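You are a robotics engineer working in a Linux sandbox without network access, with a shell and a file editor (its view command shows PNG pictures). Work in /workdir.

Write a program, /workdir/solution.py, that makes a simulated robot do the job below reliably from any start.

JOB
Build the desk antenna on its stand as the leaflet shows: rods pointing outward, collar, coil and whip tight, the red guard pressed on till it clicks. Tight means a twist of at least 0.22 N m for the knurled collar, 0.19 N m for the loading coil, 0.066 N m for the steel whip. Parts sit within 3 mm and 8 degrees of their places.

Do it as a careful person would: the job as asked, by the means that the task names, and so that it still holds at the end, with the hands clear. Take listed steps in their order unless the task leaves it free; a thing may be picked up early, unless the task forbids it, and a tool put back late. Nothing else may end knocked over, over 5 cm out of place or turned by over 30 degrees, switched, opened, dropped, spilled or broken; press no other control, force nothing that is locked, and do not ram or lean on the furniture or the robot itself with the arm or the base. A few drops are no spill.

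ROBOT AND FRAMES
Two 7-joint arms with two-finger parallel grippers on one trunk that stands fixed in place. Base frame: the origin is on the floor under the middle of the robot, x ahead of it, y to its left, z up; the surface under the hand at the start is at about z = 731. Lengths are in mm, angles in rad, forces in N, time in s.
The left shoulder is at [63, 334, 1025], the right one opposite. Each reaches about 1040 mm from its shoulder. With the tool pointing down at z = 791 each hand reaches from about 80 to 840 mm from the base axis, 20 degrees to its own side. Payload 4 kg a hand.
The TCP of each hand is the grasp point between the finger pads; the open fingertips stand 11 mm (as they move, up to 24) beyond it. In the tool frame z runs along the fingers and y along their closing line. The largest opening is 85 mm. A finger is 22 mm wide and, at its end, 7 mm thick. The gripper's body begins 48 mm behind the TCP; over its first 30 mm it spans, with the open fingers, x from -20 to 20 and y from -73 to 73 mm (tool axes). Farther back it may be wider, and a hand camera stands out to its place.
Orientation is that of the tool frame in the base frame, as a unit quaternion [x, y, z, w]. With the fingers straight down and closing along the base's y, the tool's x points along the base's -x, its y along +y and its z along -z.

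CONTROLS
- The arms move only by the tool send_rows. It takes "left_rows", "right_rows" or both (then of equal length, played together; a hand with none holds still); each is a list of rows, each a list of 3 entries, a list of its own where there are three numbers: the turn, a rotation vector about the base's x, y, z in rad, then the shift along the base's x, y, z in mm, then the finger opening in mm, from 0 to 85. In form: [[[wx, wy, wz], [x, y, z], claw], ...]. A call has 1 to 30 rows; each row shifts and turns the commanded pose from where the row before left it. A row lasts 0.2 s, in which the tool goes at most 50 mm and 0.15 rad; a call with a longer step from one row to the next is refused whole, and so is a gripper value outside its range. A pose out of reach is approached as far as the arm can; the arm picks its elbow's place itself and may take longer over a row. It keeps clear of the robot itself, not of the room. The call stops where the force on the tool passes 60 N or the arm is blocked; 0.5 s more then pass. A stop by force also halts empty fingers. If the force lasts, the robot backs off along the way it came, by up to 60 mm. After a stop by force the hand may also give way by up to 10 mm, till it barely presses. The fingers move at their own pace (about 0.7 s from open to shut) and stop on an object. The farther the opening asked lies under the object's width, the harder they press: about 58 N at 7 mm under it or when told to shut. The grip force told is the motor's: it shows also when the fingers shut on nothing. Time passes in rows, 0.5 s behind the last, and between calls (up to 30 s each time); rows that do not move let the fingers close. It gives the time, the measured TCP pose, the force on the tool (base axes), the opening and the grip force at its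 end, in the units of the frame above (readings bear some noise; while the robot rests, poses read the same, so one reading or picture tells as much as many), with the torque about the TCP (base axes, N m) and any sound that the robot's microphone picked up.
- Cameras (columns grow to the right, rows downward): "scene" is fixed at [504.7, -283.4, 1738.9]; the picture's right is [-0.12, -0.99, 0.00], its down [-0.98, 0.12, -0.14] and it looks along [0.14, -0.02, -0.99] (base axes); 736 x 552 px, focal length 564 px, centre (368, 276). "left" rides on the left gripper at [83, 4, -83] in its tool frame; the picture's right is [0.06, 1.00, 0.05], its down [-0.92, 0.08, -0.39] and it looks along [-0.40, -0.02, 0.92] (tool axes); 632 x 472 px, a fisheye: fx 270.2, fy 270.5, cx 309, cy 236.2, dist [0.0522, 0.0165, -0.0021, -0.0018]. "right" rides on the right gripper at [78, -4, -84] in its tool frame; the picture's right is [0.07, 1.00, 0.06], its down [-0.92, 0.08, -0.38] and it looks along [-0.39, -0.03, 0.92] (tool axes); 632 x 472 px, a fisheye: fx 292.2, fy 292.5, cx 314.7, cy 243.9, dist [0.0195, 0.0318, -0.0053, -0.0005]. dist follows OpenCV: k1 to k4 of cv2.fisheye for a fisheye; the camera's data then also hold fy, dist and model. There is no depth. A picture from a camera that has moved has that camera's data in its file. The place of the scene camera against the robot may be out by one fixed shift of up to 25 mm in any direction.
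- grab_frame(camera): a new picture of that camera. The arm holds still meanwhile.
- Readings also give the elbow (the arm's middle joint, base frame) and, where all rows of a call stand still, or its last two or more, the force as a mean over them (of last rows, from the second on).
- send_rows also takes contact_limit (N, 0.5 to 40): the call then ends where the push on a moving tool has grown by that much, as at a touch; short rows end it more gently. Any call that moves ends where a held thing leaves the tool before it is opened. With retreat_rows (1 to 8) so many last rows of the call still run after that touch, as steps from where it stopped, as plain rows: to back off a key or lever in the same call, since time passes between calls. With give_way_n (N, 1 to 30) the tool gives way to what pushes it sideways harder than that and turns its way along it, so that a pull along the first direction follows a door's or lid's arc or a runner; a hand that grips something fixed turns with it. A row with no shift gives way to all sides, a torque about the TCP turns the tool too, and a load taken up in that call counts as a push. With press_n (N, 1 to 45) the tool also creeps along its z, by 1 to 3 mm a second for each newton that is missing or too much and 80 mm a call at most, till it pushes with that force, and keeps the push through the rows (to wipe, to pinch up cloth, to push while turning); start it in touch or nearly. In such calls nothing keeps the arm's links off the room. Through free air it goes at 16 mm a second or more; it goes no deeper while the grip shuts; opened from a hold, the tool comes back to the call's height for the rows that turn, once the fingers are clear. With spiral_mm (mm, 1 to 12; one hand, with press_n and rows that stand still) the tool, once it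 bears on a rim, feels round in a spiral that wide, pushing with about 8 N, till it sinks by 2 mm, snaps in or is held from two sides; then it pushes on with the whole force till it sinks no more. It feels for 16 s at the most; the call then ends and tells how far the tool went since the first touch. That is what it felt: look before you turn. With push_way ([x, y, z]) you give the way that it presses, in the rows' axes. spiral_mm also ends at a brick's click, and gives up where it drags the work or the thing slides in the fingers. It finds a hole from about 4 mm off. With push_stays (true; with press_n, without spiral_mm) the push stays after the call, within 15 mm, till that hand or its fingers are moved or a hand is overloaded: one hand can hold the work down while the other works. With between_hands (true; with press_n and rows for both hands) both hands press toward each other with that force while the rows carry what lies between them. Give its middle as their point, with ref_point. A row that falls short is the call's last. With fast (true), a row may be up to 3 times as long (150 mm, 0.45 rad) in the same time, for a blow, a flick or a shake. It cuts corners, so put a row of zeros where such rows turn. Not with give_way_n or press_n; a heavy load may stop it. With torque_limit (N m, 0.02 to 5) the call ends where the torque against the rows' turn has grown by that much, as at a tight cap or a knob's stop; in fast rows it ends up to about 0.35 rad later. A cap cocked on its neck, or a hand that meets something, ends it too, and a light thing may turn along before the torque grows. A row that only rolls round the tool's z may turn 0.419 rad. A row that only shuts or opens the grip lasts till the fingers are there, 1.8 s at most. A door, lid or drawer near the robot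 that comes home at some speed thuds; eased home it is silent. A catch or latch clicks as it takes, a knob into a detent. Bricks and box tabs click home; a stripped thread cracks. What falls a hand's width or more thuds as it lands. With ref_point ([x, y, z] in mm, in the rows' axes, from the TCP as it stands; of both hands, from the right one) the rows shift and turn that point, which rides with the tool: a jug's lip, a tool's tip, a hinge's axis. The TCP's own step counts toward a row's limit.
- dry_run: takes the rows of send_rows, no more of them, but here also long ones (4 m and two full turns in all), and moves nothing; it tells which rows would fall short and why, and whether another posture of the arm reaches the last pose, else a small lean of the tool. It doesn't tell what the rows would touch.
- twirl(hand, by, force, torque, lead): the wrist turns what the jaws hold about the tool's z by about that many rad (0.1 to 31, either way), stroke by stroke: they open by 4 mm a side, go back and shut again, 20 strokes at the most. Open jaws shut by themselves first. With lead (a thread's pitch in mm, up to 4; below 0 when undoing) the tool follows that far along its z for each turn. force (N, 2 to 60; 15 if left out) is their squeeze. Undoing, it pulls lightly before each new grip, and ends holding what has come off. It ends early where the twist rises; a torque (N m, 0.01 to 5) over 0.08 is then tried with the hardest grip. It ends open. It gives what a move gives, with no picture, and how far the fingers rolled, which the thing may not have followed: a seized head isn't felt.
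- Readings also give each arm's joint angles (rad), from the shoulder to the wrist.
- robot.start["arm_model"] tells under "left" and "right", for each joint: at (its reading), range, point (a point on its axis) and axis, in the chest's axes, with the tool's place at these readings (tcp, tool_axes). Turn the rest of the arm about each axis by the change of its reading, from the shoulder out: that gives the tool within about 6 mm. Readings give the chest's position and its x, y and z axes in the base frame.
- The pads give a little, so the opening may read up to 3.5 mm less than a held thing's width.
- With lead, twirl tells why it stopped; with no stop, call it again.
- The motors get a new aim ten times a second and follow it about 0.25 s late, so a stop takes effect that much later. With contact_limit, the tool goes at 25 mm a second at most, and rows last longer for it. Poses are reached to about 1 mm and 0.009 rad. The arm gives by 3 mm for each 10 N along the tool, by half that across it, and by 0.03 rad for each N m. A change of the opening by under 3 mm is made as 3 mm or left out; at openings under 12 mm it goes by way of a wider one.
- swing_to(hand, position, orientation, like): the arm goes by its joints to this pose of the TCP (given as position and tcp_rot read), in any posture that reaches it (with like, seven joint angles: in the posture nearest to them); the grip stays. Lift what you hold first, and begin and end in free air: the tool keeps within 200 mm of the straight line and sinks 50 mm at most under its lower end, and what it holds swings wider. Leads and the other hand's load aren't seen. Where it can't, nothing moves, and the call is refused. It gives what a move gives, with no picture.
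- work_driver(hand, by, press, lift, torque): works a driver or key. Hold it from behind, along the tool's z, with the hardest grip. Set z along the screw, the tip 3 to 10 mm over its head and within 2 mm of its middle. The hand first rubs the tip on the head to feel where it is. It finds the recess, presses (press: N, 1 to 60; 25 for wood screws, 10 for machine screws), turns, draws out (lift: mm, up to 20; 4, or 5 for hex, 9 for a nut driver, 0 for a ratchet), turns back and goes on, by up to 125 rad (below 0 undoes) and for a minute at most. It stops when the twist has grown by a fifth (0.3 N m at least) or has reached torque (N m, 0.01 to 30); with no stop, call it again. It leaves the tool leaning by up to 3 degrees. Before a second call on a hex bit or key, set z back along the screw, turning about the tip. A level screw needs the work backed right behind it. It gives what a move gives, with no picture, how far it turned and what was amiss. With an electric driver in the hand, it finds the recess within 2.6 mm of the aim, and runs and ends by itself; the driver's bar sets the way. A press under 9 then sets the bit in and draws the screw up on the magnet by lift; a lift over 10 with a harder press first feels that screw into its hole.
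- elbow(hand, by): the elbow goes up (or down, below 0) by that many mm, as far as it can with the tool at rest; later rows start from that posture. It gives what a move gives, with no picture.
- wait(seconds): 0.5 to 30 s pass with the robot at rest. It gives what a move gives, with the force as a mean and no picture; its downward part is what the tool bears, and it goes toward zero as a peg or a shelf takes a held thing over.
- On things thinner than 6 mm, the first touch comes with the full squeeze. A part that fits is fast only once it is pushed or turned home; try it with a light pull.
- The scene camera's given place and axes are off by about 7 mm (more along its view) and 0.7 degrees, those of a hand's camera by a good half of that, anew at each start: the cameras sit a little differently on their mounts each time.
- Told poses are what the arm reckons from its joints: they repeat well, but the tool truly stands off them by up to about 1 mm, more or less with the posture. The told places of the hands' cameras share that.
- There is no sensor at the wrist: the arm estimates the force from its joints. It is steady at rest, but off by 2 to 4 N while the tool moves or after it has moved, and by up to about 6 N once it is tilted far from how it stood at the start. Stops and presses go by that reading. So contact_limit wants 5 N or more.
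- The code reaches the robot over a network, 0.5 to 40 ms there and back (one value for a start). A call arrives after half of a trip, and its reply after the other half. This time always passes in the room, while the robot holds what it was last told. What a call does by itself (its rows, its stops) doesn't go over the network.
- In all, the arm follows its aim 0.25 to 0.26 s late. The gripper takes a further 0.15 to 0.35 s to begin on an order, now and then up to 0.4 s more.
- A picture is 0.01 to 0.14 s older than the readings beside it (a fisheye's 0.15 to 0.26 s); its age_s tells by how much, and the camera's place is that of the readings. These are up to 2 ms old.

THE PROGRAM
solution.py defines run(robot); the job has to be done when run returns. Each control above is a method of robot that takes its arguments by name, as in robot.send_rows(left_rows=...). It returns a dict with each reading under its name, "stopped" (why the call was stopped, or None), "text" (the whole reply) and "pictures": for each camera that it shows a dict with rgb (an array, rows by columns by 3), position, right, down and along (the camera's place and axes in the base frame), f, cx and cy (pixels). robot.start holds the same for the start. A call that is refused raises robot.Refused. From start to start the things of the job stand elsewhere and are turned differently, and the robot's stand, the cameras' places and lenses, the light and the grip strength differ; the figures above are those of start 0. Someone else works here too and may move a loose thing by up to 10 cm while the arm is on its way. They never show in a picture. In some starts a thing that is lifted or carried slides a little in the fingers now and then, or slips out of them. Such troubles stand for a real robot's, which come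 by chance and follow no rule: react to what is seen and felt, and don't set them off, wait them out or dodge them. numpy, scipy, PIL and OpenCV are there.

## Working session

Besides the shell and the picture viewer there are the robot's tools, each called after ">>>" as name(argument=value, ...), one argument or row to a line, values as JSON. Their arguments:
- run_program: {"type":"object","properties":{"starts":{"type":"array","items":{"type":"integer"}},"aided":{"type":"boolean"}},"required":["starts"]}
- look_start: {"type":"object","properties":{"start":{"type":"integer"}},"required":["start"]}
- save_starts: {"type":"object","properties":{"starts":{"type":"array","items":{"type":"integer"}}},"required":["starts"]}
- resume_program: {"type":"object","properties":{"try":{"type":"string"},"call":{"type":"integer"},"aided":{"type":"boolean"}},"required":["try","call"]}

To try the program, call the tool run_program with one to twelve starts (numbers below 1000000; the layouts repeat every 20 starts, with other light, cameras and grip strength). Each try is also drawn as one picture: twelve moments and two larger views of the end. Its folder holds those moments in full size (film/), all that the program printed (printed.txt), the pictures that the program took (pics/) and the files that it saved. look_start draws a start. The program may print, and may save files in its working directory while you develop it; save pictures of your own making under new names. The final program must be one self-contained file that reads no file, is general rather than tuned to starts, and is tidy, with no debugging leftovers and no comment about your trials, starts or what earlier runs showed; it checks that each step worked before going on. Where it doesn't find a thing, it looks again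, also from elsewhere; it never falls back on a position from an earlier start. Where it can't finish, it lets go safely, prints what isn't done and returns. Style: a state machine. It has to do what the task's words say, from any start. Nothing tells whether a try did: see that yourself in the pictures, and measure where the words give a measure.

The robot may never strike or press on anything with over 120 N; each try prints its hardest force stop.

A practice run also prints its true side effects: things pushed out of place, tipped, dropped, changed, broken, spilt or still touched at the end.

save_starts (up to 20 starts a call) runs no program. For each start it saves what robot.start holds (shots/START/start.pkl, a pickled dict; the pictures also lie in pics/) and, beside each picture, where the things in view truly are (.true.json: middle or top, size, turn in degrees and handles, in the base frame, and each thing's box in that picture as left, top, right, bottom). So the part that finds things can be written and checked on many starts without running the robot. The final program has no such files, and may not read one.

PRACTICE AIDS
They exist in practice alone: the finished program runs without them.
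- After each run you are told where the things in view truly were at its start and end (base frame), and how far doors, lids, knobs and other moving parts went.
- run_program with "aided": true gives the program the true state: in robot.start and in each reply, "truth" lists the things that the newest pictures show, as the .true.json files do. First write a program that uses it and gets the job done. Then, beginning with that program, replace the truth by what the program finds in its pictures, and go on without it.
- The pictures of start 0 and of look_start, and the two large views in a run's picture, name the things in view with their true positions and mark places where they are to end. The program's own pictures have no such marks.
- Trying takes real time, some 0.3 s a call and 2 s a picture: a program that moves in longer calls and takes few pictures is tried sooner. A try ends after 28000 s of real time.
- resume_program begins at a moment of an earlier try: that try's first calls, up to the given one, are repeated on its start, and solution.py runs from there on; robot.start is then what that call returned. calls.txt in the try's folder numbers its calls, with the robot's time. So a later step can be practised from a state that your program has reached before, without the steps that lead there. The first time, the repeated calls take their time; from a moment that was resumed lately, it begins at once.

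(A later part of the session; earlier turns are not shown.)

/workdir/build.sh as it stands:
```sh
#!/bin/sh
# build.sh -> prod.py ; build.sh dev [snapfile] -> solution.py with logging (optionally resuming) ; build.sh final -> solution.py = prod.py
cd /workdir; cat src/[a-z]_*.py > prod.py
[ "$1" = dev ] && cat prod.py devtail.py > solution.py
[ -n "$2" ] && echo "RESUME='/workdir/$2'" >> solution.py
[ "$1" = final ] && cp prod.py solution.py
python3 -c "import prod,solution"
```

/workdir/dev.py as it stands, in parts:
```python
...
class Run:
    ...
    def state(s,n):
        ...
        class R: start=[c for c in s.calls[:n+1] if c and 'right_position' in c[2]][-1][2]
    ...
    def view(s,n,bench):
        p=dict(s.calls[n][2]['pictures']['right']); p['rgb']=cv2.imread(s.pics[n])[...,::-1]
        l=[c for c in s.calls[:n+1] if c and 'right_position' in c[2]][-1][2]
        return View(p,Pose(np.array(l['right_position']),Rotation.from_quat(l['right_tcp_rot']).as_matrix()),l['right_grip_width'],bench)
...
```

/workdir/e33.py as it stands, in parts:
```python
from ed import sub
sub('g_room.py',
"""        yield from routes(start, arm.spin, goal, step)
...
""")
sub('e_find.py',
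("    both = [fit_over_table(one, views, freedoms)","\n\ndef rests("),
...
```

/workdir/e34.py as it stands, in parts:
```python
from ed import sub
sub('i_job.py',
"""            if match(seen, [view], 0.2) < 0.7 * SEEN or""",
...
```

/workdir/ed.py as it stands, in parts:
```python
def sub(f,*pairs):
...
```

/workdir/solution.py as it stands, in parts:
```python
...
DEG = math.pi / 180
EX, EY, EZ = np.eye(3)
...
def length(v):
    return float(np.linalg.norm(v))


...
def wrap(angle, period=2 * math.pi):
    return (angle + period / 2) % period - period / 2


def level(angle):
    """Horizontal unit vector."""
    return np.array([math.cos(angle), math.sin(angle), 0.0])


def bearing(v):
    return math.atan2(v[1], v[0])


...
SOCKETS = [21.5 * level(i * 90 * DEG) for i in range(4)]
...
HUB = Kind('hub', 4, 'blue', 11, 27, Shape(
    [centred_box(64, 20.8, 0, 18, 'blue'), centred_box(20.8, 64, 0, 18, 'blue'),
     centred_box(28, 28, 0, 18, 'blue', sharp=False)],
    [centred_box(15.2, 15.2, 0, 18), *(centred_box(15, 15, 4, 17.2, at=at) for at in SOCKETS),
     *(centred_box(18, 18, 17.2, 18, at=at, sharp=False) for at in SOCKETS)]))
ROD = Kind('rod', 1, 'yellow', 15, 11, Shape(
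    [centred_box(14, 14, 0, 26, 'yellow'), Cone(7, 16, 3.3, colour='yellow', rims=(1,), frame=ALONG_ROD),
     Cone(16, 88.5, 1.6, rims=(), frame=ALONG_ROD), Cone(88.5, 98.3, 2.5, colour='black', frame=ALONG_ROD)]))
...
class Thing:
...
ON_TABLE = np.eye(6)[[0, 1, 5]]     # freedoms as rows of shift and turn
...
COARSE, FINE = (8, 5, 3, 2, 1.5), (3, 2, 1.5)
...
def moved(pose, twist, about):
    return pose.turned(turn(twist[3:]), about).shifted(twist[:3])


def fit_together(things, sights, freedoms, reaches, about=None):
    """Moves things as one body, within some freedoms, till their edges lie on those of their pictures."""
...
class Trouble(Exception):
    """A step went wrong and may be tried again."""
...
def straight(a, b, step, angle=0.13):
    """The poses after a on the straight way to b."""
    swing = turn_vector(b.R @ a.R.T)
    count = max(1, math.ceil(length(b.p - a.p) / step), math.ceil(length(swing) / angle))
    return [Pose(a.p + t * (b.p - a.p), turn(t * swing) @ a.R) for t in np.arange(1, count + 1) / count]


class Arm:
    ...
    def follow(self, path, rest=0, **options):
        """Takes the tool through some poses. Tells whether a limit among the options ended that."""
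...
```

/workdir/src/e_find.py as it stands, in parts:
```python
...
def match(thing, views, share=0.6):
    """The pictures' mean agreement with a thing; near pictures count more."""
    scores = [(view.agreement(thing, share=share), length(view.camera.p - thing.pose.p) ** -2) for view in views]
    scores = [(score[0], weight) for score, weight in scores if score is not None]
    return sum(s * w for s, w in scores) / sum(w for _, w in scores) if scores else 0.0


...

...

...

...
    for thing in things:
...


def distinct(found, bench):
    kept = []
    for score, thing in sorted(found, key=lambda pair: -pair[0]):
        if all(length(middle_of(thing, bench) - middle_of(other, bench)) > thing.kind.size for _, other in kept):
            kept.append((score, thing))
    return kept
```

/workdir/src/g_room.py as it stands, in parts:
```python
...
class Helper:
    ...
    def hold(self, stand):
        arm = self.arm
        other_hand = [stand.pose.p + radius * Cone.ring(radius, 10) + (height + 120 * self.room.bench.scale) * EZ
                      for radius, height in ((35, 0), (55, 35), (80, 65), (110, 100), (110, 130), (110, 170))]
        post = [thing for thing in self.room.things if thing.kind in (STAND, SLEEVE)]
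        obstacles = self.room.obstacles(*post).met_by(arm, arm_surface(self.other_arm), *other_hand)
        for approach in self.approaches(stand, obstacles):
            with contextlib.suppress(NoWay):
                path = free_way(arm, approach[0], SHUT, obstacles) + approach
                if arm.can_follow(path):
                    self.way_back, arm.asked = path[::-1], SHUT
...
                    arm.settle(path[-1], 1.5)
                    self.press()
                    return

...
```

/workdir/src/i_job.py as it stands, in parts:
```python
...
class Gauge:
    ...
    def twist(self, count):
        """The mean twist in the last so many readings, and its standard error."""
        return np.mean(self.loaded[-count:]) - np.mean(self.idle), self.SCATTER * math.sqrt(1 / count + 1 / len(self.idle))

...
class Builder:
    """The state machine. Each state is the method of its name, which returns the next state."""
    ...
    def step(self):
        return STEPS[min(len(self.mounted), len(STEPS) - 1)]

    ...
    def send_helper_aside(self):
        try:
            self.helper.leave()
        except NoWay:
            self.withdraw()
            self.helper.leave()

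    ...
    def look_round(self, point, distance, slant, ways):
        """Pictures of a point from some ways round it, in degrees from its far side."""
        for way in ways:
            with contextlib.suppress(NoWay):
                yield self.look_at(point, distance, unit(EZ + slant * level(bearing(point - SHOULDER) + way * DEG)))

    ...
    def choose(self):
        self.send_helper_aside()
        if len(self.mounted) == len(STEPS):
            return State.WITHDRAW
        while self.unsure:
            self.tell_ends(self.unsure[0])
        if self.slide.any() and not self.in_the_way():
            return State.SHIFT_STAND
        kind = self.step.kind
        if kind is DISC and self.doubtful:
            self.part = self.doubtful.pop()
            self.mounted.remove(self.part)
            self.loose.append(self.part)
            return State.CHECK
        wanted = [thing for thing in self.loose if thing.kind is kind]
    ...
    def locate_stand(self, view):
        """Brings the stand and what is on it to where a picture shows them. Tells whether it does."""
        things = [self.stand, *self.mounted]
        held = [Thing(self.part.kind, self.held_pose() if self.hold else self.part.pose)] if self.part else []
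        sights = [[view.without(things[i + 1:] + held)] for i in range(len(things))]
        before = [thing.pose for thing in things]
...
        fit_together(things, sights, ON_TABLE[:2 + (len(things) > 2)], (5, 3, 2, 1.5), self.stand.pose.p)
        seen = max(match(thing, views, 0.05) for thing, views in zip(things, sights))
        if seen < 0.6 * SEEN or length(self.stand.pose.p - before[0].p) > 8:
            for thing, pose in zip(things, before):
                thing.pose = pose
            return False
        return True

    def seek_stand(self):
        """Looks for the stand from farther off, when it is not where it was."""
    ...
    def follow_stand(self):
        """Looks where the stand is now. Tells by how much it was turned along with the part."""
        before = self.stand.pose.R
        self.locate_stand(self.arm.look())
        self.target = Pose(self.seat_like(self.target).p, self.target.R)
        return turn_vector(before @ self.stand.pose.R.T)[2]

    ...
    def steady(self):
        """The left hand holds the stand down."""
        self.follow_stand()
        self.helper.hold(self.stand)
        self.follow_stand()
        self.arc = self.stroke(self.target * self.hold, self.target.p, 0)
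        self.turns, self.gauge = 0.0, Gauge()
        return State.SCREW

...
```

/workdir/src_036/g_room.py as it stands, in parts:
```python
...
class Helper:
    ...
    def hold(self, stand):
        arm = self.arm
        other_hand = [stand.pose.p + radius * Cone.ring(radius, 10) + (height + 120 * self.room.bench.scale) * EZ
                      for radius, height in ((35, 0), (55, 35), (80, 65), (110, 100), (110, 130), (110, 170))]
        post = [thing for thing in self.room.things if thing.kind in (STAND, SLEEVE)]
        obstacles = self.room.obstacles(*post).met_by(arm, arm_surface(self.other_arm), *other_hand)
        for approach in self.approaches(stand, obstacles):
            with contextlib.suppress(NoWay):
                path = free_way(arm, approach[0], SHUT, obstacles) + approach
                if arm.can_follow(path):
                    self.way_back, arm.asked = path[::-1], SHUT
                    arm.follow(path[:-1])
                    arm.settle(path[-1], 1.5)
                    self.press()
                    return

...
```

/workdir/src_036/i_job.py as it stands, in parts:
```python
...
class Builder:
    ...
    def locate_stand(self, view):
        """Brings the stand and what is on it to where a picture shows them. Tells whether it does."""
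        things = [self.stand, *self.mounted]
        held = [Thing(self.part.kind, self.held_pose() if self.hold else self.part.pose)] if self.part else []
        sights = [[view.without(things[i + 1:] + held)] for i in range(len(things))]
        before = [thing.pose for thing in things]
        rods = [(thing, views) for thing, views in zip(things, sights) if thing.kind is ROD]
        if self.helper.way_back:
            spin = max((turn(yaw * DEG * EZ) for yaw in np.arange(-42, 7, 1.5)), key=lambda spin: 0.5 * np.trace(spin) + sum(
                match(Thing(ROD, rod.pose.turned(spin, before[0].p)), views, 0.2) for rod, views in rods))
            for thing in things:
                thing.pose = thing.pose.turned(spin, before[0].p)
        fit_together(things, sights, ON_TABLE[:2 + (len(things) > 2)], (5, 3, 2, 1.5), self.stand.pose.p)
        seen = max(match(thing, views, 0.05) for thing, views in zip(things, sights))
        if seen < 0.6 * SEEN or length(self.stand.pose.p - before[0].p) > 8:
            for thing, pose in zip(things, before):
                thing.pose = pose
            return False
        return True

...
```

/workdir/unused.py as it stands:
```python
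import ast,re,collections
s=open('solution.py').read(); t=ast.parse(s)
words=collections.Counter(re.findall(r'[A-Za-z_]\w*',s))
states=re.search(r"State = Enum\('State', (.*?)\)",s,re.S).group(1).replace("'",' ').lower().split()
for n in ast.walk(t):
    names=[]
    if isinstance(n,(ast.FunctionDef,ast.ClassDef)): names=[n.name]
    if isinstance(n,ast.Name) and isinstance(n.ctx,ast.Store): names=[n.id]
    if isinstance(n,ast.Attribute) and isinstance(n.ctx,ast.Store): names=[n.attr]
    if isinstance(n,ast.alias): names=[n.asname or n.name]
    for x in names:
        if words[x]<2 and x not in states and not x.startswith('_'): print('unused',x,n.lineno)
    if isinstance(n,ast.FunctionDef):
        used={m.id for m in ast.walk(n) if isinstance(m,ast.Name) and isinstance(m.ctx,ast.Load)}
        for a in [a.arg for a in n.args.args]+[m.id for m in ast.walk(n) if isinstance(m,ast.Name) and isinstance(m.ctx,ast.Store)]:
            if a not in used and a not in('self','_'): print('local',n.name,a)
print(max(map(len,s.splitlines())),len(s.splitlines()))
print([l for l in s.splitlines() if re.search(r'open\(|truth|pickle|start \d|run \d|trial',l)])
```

View /workdir/v/o.png

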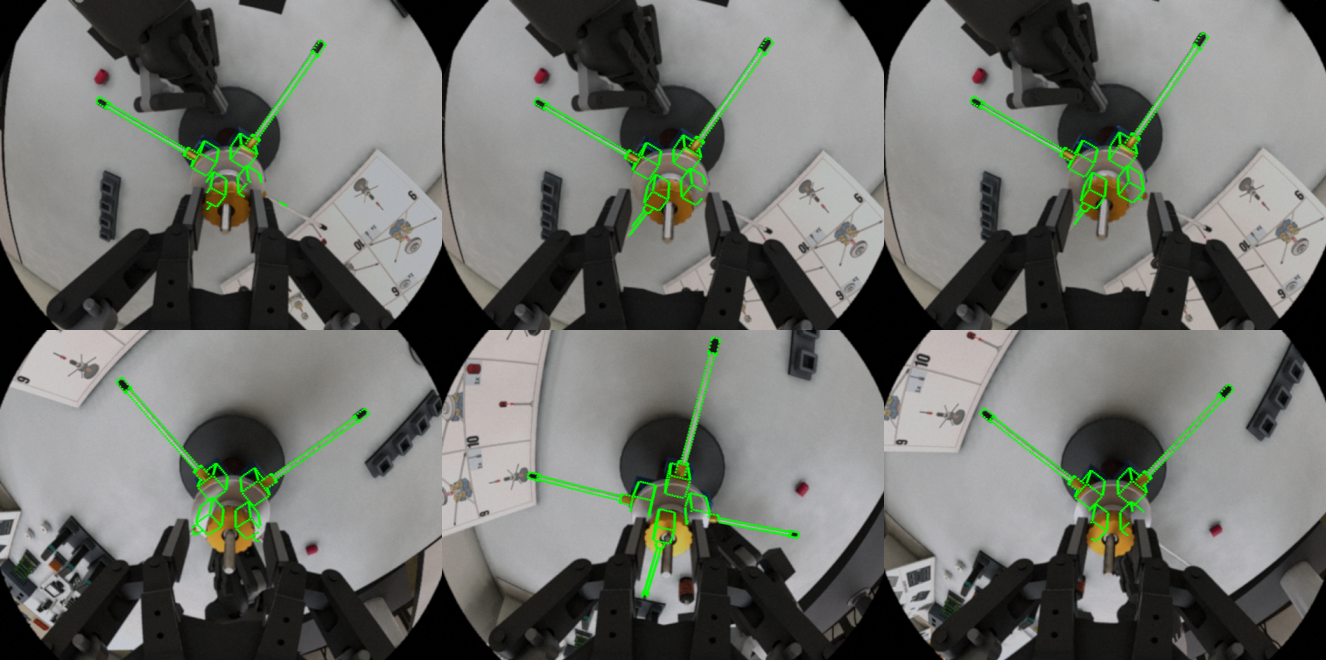

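```bash
cd /workdir && cmp solution.py final_036.py && diff -r src src_036 && cat > e35.py <<'E'
from ed import sub
sub('g_room.py',
"""                    arm.follow(path[:-1])
""","""                    arm.follow(path[:-len(approach)], rest=1)
                    if arm.follow(straight(arm.tool, path[-1], 5), contact_limit=10):
                        raise Trouble('the left hand met something on its way to the stand')
""")
sub('i_job.py',
("        rods = [(thing, views) for thing, views in zip(things, sights) if thing.kind is ROD]\n","        fit_together(things, sights, ON_TABLE[:2 +"),
"""        if sum(thing.kind is ROD for thing in things) == len(SOCKETS):
            align_rods(things, sights)
""",
"""        self.helper.hold(self.stand)
""","""        self.follow_stand()
        self.helper.hold(self.stand)
""",
"""        self.send_helper_aside()
        for group in (self.loose, self.unsure, self.room.things):
""","""        self.send_helper_aside()
        if length((part.pose.p - self.stand.pose.p)[:2]) < 35:
            if not any(map(self.locate_stand, self.look_round(self.stand.pose(100 * EZ), 320, 0.3, (110, -110)))):
                self.seek_stand()
        for group in (self.loose, self.unsure, self.room.things):
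""")
sub('e_find.py',
"def distinct(found, bench):",
'''def align_rods(things, sights):
    """Turns the stand and the things on it to where the rods show, if that is plainly better. It may have slid as well."""
    foot = things[0].pose.p
    body = [(copy.copy(thing), views) for thing, views in zip(things, sights) if thing.kind not in (HUB, ROD)]
    fit_together(*zip(*body), ON_TABLE[:2], COARSE, foot)

    def merit(twist):
        return math.cos(twist[5]) - 0.12 * twist.any() + sum(
            match(Thing(ROD, moved(thing.pose, twist, foot)), views, 0.2) for thing, views in zip(things, sights) if thing.kind is ROD)

    slides = np.zeros(3), body[0][0].pose.p - foot
    best = max((np.r_[slide, yaw * DEG * EZ] for slide in slides for yaw in np.arange(-45, 45, 1.5)), key=merit)
    for thing in things:
        thing.pose = moved(thing.pose, best, foot)


def distinct(found, bench):''')
E
python3 e35.py && ./build.sh && cat > t91.py <<'E'
from dev import *
import final_036 as old, types
def old_locate(B,v):
    return types.FunctionType(old.Builder.locate_stand.__code__,vars(sys.modules['prod']))(B,v)
rng=np.random.default_rng(1)
for run in sys.argv[1:]:
    run=run.split('/')[-1]; r=Run(run)
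    for f in sorted(glob.glob(r.dir+'/snap/*.pkl'),key=lambda f:int(f.split('/')[-1].split('_')[0])):
        n,name=f.split('/')[-1][:-4].split('_',1); n=int(n)
        if name not in('carry','check','steady','tighten'): continue
        B=r.state(n); ks=[k for k in sorted(r.pics) if k>n]
        if sum(t.kind is ROD for t in B.mounted)<4 or not ks: continue
        k=ks[0]; v=r.view(k,B.bench); B.arm.reply=[c for c in r.calls[:k+1] if c and 'right_position' in c[2]][-1][2]
        T=r.calls[k][2].get('truth') or []; rods=[t for t in T if t['name']=='radial rod']; st=[t for t in T if t['name']=='antenna stand']
        if not rods or not st: continue
        B.helper.way_back=[1]*(name in('steady','tighten')); things=[B.stand,*B.mounted]; poses=[t.pose for t in things]; out=[]
        def err():
            y=np.mean([wrap(bearing(m.pose.R[:,0])/DEG-t['yaw'],90) for m in B.mounted[2:6] for t in rods]); return length((B.stand.pose.p-st[0]['centre'])[:2]),abs(y)
        for tw in (np.zeros(6),np.r_[3.5*level(rng.random()*7),-rng.uniform(2,10)*DEG*EZ],np.r_[0,0,0,-rng.uniform(15,40)*DEG*EZ]):
            for fn in (old_locate,Builder.locate_stand):
                for t,p in zip(things,poses): t.pose=moved(p,tw*[1,1,1,1,1,-1 if tw[0] else 1],poses[0].p)
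                t0=time.time(); ok=fn(B,v); out+=[*err()]
        print(run,k,name,B.step.kind.name,*np.round(out,1),round(time.time()-t0,2),flush=True)
E
(python3 t91.py runs/031* > o1.txt 2>&1 &) ; time python3 t91.py runs/035* > o2.txt 2>&1; sleep 3; cat > t92.py <<'E'
import numpy as np
np.set_printoptions(precision=1,suppress=True,linewidth=200)
L=[l.split() for f in('o1.txt','o2.txt') for l in open(f)]; print([l for l in L if len(l)!=17][:9]); L=[l for l in L if len(l)==17]
a=np.array([l[4:] for l in L],float); print(len(a),'time',a[:,-1].mean())
for i,n in enumerate(['same old','same new','slid old','slid new','lost old','lost new']):
    print(n,'pos',np.percentile(a[:,2*i],[50,90,99,100]),'yaw',np.percentile(a[:,2*i+1],[50,90,99,100]),(a[:,2*i+1]>5).sum())
for l,x in zip(L,a):
    if x[3]>2.5 or x[2]>x[0]+0.8 or x[7]>11: print(*l)
E
python3 t92.py
```

```text
Still running in the background as job /tmp/bash_jobs.1000/68cb15ff18dd (pid 17399).
```

```bash
cd /workdir && ls /tmp/bash_jobs.1000/68cb15ff18dd && cat /tmp/bash_jobs.1000/68cb15ff18dd/rc 2>/dev/null; wc -l o1.txt o2.txt; python3 t92.py; cat t91.py
```

```text
pid
stderr
stdout
waiter
  162 o1.txt
  170 o2.txt
  332 total
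from dev import *
import final_036 as old, types
def old_locate(B,v):
    return types.FunctionType(old.Builder.locate_stand.__code__,vars(sys.modules['prod']))(B,v)
rng=np.random.default_rng(1)
for run in sys.argv[1:]:
    run=run.split('/')[-1]; r=Run(run)
    for f in sorted(glob.glob(r.dir+'/snap/*.pkl'),key=lambda f:int(f.split('/')[-1].split('_')[0])):
        n,name=f.split('/')[-1][:-4].split('_',1); n=int(n)
        if name not in('carry','check','steady','tighten'): continue
        B=r.state(n); ks=[k for k in sorted(r.pics) if k>n]
        if sum(t.kind is ROD for t in B.mounted)<4 or not ks: continue
        k=ks[0]; v=r.view(k,B.bench); B.arm.reply=[c for c in r.calls[:k+1] if c and 'right_position' in c[2]][-1][2]
        T=r.calls[k][2].get('truth') or []; rods=[t for t in T if t['name']=='radial rod']; st=[t for t in T if t['name']=='antenna stand']
        if not rods or not st: continue
        B.helper.way_back=[1]*(name in('steady','tighten')); things=[B.stand,*B.mounted]; poses=[t.pose for t in things]; out=[]
        def err():
            y=np.mean([wrap(bearing(m.pose.R[:,0])/DEG-t['yaw'],90) for m in B.mounted[2:6] for t in rods]); return length((B.stand.pose.p-st[0]['centre'])[:2]),abs(y)
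        for tw in (np.zeros(6),np.r_[3.5*level(rng.random()*7),-rng.uniform(2,10)*DEG*EZ],np.r_[0,0,0,-rng.uniform(15,40)*DEG*EZ]):
            for fn in (old_locate,Builder.locate_stand):
                for t,p in zip(things,poses): t.pose=moved(p,tw*[1,1,1,1,1,-1 if tw[0] else 1],poses[0].p)
                t0=time.time(); ok=fn(B,v); out+=[*err()]
        print(run,k,name,B.step.kind.name,*np.round(out,1),round(time.time()-t0,2),flush=True)
python3.13: can't open file '/workdir/t92.py': [Errno 2] No such file or directory
```

```bash
cd /workdir && diff final_036.py prod.py
```

```text
811a812,827
> def align_rods(things, sights):
>     """Turns the stand and the things on it to where the rods show, if that is plainly better. It may have slid as well."""
>     foot = things[0].pose.p
>     body = [(copy.copy(thing), views) for thing, views in zip(things, sights) if thing.kind not in (HUB, ROD)]
>     fit_together(*zip(*body), ON_TABLE[:2], COARSE, foot)
> 
>     def merit(twist):
>         return math.cos(twist[5]) - 0.12 * twist.any() + sum(
>             match(Thing(ROD, moved(thing.pose, twist, foot)), views, 0.2) for thing, views in zip(things, sights) if thing.kind is ROD)
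> 
>     slides = np.zeros(3), body[0][0].pose.p - foot
>     best = max((np.r_[slide, yaw * DEG * EZ] for slide in slides for yaw in np.arange(-45, 45, 1.5)), key=merit)
>     for thing in things:
>         thing.pose = moved(thing.pose, best, foot)
> 
> 
1341c1357,1359
<                     arm.follow(path[:-1])
---
>                     arm.follow(path[:-len(approach)], rest=1)
>                     if arm.follow(straight(arm.tool, path[-1], 5), contact_limit=10):
>                         raise Trouble('the left hand met something on its way to the stand')
2052,2057c2070,2071
<         rods = [(thing, views) for thing, views in zip(things, sights) if thing.kind is ROD]
<         if self.helper.way_back:
<             spin = max((turn(yaw * DEG * EZ) for yaw in np.arange(-42, 7, 1.5)), key=lambda spin: 0.5 * np.trace(spin) + sum(
<                 match(Thing(ROD, rod.pose.turned(spin, before[0].p)), views, 0.2) for rod, views in rods))
<             for thing in things:
<                 thing.pose = thing.pose.turned(spin, before[0].p)
---
>         if sum(thing.kind is ROD for thing in things) == len(SOCKETS):
>             align_rods(things, sights)
2178a2193
>         self.follow_stand()
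2361a2377,2379
>         if length((part.pose.p - self.stand.pose.p)[:2]) < 35:
>             if not any(map(self.locate_stand, self.look_round(self.stand.pose(100 * EZ), 320, 0.3, (110, -110)))):
>                 self.seek_stand()
```

```bash
cd /workdir && cat /tmp/bash_jobs.1000/68cb15ff18dd/stdout /tmp/bash_jobs.1000/68cb15ff18dd/stderr | tail; ps aux | grep t91 | head -5 | cut -c1-600; head -5 o1.txt; cut -d' ' -f1 o1.txt o2.txt | uniq -c
```

```text
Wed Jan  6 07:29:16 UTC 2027
agent    17472  0.0  0.0   4320  2664 ?        S    07:40   0:00 grep t91
031_start119 239 carry disc 0.5 0.6 0.5 0.6 2.2 6.8 0.5 0.6 0.2 18.4 0.5 0.6 0.85
031_start119 306 carry disc 1.0 0.1 1.0 0.1 1.9 2.3 1.0 0.1 1.1 28.1 1.0 0.1 1.14
031_start119 313 check disc 1.4 0.0 1.4 0.0 2.2 2.2 1.6 0.2 1.5 28.2 1.4 0.1 1.08
031_start119 339 carry collar 0.5 0.1 0.5 0.1 0.6 4.5 0.5 0.1 0.7 28.6 0.5 0.1 0.91
031_start119 354 steady collar 0.2 0.2 0.2 0.2 1.9 0.4 0.2 0.2 0.3 22.2 0.2 0.2 0.9
     21 031_start119
     19 031_start121
     19 031_start123
     19 031_start127
     19 031_start129
     19 031_start130
     19 031_start132
     18 031_start133
     10 031_start134
     21 035_start101
     23 035_start103
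     14 035_start107
     22 035_start109
     21 035_start110
     20 035_start112
     23 035_start140
     22 035_start153
      5 035_start157
```

```bash
cd /workdir && cat > t93.py <<'E'
import numpy as np
rows=[l.split() for f in('o1.txt','o2.txt') for l in open(f) if len(l.split())==17]
A=np.array([[float(x) for x in r[4:]] for r in rows])
print(len(A),'time',np.percentile(A[:,-1],[50,90,100]))
for i,n in enumerate(['none old','none new','slid old','slid new','lost old','lost new']):
    p,y=A[:,2*i],A[:,2*i+1]
    print(n,'pos',np.percentile(p,[50,90,99,100]).round(1),'yaw',np.percentile(y,[50,90,99,100]).round(1),'bad',(y>5).sum())
for r,a in zip(rows,A):
    if max(a[3],a[7],a[11])>5 or a[1]>5: print(*r)
E
python3 t93.py
```

```text
336 time [0.95 1.17 1.34]
none old pos [0.7 1.4 2.2 5.8] yaw [0.3 0.8 1.4 1.8] bad 0
none new pos [0.7 1.4 2.1 5.8] yaw [0.2 0.8 1.5 1.8] bad 0
slid old pos [1.  3.  5.3 9.8] yaw [ 1.6  5.8 10.5 12.1] bad 39
slid new pos [0.7 1.6 5.8 9.8] yaw [0.3 0.9 6.4 9.5] bad 9
lost old pos [0.6 1.3 2.1 5.8] yaw [27.  38.6 43.2 44.8] bad 335
lost new pos [0.7 1.4 2.1 5.8] yaw [ 0.3  1.2 36.6 42.7] bad 26
031_start119 1277 carry guard 2.1 0.0 2.1 0.0 3.1 2.2 3.1 2.2 1.1 36.4 1.1 36.4 0.27
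031_start119 1291 check guard 1.4 0.1 1.4 0.1 5.2 7.3 5.2 7.3 1.4 26.9 1.4 26.9 0.28
031_start121 654 carry guard 0.6 0.4 0.6 0.4 8.3 2.9 8.3 2.9 0.6 34.9 0.6 34.9 0.3
031_start121 665 check guard 3.9 0.2 3.9 0.2 1.9 1.7 1.9 1.7 3.9 23.3 3.9 23.3 0.31
031_start123 467 tighten collar 0.3 0.4 0.3 0.4 0.3 0.4 0.3 0.4 0.1 41.9 0.1 41.9 0.9
031_start123 951 carry guard 1.7 0.3 1.7 0.3 3.1 9.5 3.1 9.5 1.4 25.8 1.4 25.8 0.49
031_start123 963 check guard 1.0 0.9 1.0 0.9 0.9 0.4 0.9 0.4 0.9 22.2 0.9 22.2 0.57
031_start129 811 check guard 0.1 0.0 0.1 0.0 4.5 4.7 3.9 2.0 0.2 42.7 0.2 42.7 0.55
031_start130 758 carry guard 0.1 1.5 0.1 1.5 0.2 2.4 0.2 2.4 0.2 32.1 0.2 32.1 0.33
031_start130 769 check guard 0.6 1.5 0.6 1.5 0.6 2.4 0.6 2.4 0.6 28.8 0.6 28.8 0.4
031_start133 866 carry guard 0.8 0.2 0.8 0.2 0.6 0.8 0.6 0.8 0.6 25.7 0.6 25.7 0.5
035_start101 864 carry guard 1.0 0.1 1.0 0.1 5.4 2.5 5.4 2.5 1.9 36.6 1.9 36.6 0.29
035_start101 875 check guard 5.8 0.3 5.8 0.3 5.2 8.9 5.2 8.9 5.8 27.6 5.8 27.6 0.29
035_start103 1099 carry guard 1.0 0.3 1.0 0.3 4.1 5.8 4.1 5.8 1.1 24.0 1.1 24.0 0.26
035_start103 1106 check guard 0.2 0.4 0.2 0.4 1.9 3.5 1.9 3.5 0.1 21.7 0.1 21.7 0.27
035_start109 914 carry guard 0.6 0.1 0.6 0.1 3.2 5.7 3.2 5.7 0.6 38.8 0.6 38.8 0.34
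035_start109 920 check guard 0.4 0.3 0.4 0.3 0.4 3.3 0.4 3.3 0.4 32.6 0.4 32.6 0.46
035_start110 888 carry guard 1.7 0.0 1.7 0.0 4.2 6.1 4.2 6.1 1.8 23.7 1.8 23.7 0.3
035_start110 940 carry guard 0.9 0.1 0.9 0.1 6.0 2.5 6.0 2.5 0.8 19.0 0.8 19.0 0.3
035_start110 951 check guard 1.1 0.1 1.1 0.1 3.0 6.5 3.0 6.5 1.2 28.8 1.2 28.8 0.3
035_start112 837 carry guard 0.5 0.5 0.5 0.5 0.5 5.3 0.5 5.3 0.5 23.6 0.5 23.6 0.38
035_start112 845 check guard 0.9 0.1 0.9 0.1 0.8 0.1 0.8 0.1 0.5 35.0 0.5 35.0 0.51
035_start140 1054 carry guard 0.7 0.3 0.7 0.3 9.8 5.4 9.8 5.4 0.7 25.1 0.7 25.1 0.25
035_start140 1096 carry guard 1.3 0.3 1.3 0.3 1.3 4.8 1.3 4.8 1.3 27.6 1.3 27.6 0.29
035_start153 912 carry guard 1.0 0.5 1.0 0.5 4.1 1.7 4.1 1.7 1.1 22.5 1.1 22.5 0.55
035_start153 962 carry guard 1.6 0.5 1.6 0.5 5.0 2.6 5.0 2.6 1.6 36.5 1.6 36.5 0.31
```

```bash
cd /workdir && kill -- -$(cat /tmp/bash_jobs.1000/68cb15ff18dd/pid) 2>/dev/null; ./build.sh final && python3 unused.py; wc -l solution.py; sed -n 1325,1385p solution.py
```

```text
local outlines eye
local outlines step
136 2458
[]
2458 solution.py
        self.arm, self.other_arm, self.room = arm, other_arm, room
        self.way_back = []

    @property
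    def holding(self):
        return bool(self.way_back) and self.arm.force[2] > self.PUSH / 3

    def approaches(self, stand, obstacles):
        """Ways for the fingertips in under the rods and onto the foot, the best first."""
        scale, options = self.room.bench.scale, []
        for way, lean, roll in itertools.product(range(-60, 151, 6), (50, 60, 70), (0, -30, 30, -60, 60)):
            inward = level(way * DEG)
            R = hand((way + roll) * DEG, lean * DEG * np.cross(inward, EZ))
            corner = R @ [-11, -np.sign(round(R[2, 1], 3)) * 7.5, fingertip(SHUT)]
            over = Pose(stand.pose.p * self.arm.mirror + scale * (22 * EZ - 41 * inward) + 6 * EZ - corner, R)
            options.append([over.shifted(-back * R[:, 2]) for back in self.APPROACH])
        costs = np.maximum(*(strain([poses[i] for poses in options], -0.5) for i in (0, -1)))
        for i in np.flatnonzero(np.isfinite(costs)):
            costs[i] += 2 * excess(obstacles.clearance(options[i], SHUT).min(), 16, 3)
        return [options[i] for i in np.argsort(costs)[:40:4] if np.isfinite(costs[i])]

    def hold(self, stand):
        arm = self.arm
        other_hand = [stand.pose.p + radius * Cone.ring(radius, 10) + (height + 120 * self.room.bench.scale) * EZ
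                      for radius, height in ((35, 0), (55, 35), (80, 65), (110, 100), (110, 130), (110, 170))]
        post = [thing for thing in self.room.things if thing.kind in (STAND, SLEEVE)]
        obstacles = self.room.obstacles(*post).met_by(arm, arm_surface(self.other_arm), *other_hand)
        for approach in self.approaches(stand, obstacles):
            with contextlib.suppress(NoWay):
                path = free_way(arm, approach[0], SHUT, obstacles) + approach
                if arm.can_follow(path):
                    self.way_back, arm.asked = path[::-1], SHUT
                    arm.follow(path[:-len(approach)], rest=1)
                    if arm.follow(straight(arm.tool, path[-1], 5), contact_limit=10):
                        raise Trouble('the left hand met something on its way to the stand')
                    arm.settle(path[-1], 1.5)
                    self.press()
                    return

    def press(self):
        """The push leans toward the shoulder, or the stretched arm would shove the stand away."""
        arm = self.arm
        way = unit(0.4 * level(bearing(SHOULDER - arm.tool.p)) - EZ) * arm.mirror
        for _ in range(3):
            if self.way_back and not self.holding:
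                arm.stay(6, press_n=self.PUSH, push_way=way.tolist(), push_stays=True)

    def leave(self):
        """Backs out from under the rods and goes aside, the way it came if that is still free."""
        arm, count = self.arm, len(self.APPROACH)
        under, beyond, self.way_back = self.way_back[:count], self.way_back[count:], []
        if length(arm.tool.p - self.ASIDE.p) < 30:
            return
        obstacles = self.room.obstacles().met_by(arm, arm_surface(self.other_arm))
        apart = [length(pose.p - arm.tool.p) for pose in under]
        if min(apart, default=np.inf) < 40:
            arm.lift_off()
            arm.follow(under[np.argmin(apart):] + beyond * int(obstacles.clearance(beyond, SHUT).min() > 5))
        move(arm, self.ASIDE, SHUT, obstacles)

# ---------------------------------------------------------------- choosing a hold
```

```bash
cd /workdir && cp solution.py final_037.py && rm -rf src_037 && cp -r src src_037 && grep -n "def follow" -A48 solution.py | sed -n 1,75p; grep -n "def straight" -A12 solution.py; grep -n "APPROACH =" solution.py
```

```text
995:    def follow(self, path, rest=0, **options):
996-        """Takes the tool through some poses. Tells whether a limit among the options ended that."""
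997-        path = [pose for a, b in zip([self.tool, *path], path) for pose in straight(a, b, 49.5, 0.148)]
998-        rows = self.rows([*path, *[path[-1]] * rest])
999-        for first in range(0, len(rows), 30):
1000-            width = self.width
1001-            self.reply = self.robot.send_rows(**{self.side + '_rows': rows[first:first + 30]}, **options)
1002-            self.heard += str(self.reply.get('heard') or '')
1003-            stopped = self.reply['stopped']
1004-            if stopped and 'left the tool' in stopped and self.width < width - 2:
1005-                self.reply = self.robot.wait(seconds=1)
1006-                raise Trouble('the part slipped out of the fingers')
1007-            if stopped and not options:
1008-                raise Trouble('the arm was stopped: ' + stopped)
1009-            if stopped:
1010-                return True
1011-        return False
1012-
1013-    def can_follow(self, path):
1014-        answer = self.robot.dry_run(**{self.side + '_rows': self.rows(path[::-(len(path) // 30 + 1)][::-1])})
1015-        return self.side + ' hand would fall short' not in answer
1016-
1017-    def rise(self, by):
1018-        self.follow([within_reach(pose, 730) for pose in straight(self.tool, self.tool.shifted(by * EZ), 15)], rest=1)
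1019-
1020-    def shift(self, by, step=25.0, **options):
1021-        return self.follow(straight(self.tool, self.tool.shifted(by), step), **options)
1022-
1023-    def give(self):
1024-        """The level shift that eases the sideways force on a tool that presses down."""
1025-        return 0.2 * self.force * [1, 1, 0] * (self.force[2] > 10)
1026-
1027-    def lift_off(self):
1028-        """Takes a downward push off, till the tool is clear."""
1029-        clear = self.tool.p[2] + 5
1030-        for _ in range(20):
1031-            if self.tool.p[2] < clear:
1032-                self.shift(self.give() + 6 * EZ, contact_limit=40)
1033-
1034-    def stay(self, rows, **options):
1035-        return self.follow([self.tool] * rows, **options)
1036-
1037-    def grip(self, opening):
1038-        self.asked = min(max(opening, SHUT), OPEN)
1039-        self.stay(1)
1040-
1041-    def squeeze(self, width, force):
1042-        self.grip(width - 7 * force / self.strength)
1043-
--
2180:    def follow_stand(self):
2181-        """Looks where the stand is now. Tells by how much it was turned along with the part."""
2182-        before = self.stand.pose.R
2183-        self.locate_stand(self.arm.look())
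2184-        self.target = Pose(self.seat_like(self.target).p, self.target.R)
2185-        return turn_vector(before @ self.stand.pose.R.T)[2]
2186-
2187-    def centre_hand(self):
2188-        tool = (self.target * self.hold).turned(turn(self.stroke_angle() * EZ), self.target.p)
2189-        self.arm.settle(tool.shifted(self.above * EZ), 0.6)
2190-
2191-    def steady(self):
2192-        """The left hand holds the stand down."""
2193-        self.follow_stand()
2194-        self.helper.hold(self.stand)
2195-        self.follow_stand()
2196-        self.arc = self.stroke(self.target * self.hold, self.target.p, 0)
2197-        self.turns, self.gauge = 0.0, Gauge()
2198-        return State.SCREW
2199-
2200-    def screw(self):
2201-        """One stroke with a light grip. A thick part, on which the pads do not slip easily, ends its thread in short steps."""
2202-        arm, step, gauge = self.arm, self.step, self.gauge
2203-        begin, end = self.arc
2204-        if self.turns > step.turns + SPARE_TURNS:
932:def straight(a, b, step, angle=0.13):
933-    """The poses after a on the straight way to b."""
934-    swing = turn_vector(b.R @ a.R.T)
935-    count = max(1, math.ceil(length(b.p - a.p) / step), math.ceil(length(swing) / angle))
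936-    return [Pose(a.p + t * (b.p - a.p), turn(t * swing) @ a.R) for t in np.arange(1, count + 1) / count]
937-
938-
939-class Arm:
940-    """One of the robot's arms. The left one is worked through its mirror image, as if it were the right one."""
941-
942-    def __init__(self, robot, bench, side):
943-        self.robot, self.bench, self.side, self.reply = robot, bench, side, robot.start
944-        self.mirror = np.array([1.0, 1.0 if side == 'right' else -1.0, 1.0])
1322:    APPROACH = range(120, -1, -20)
```

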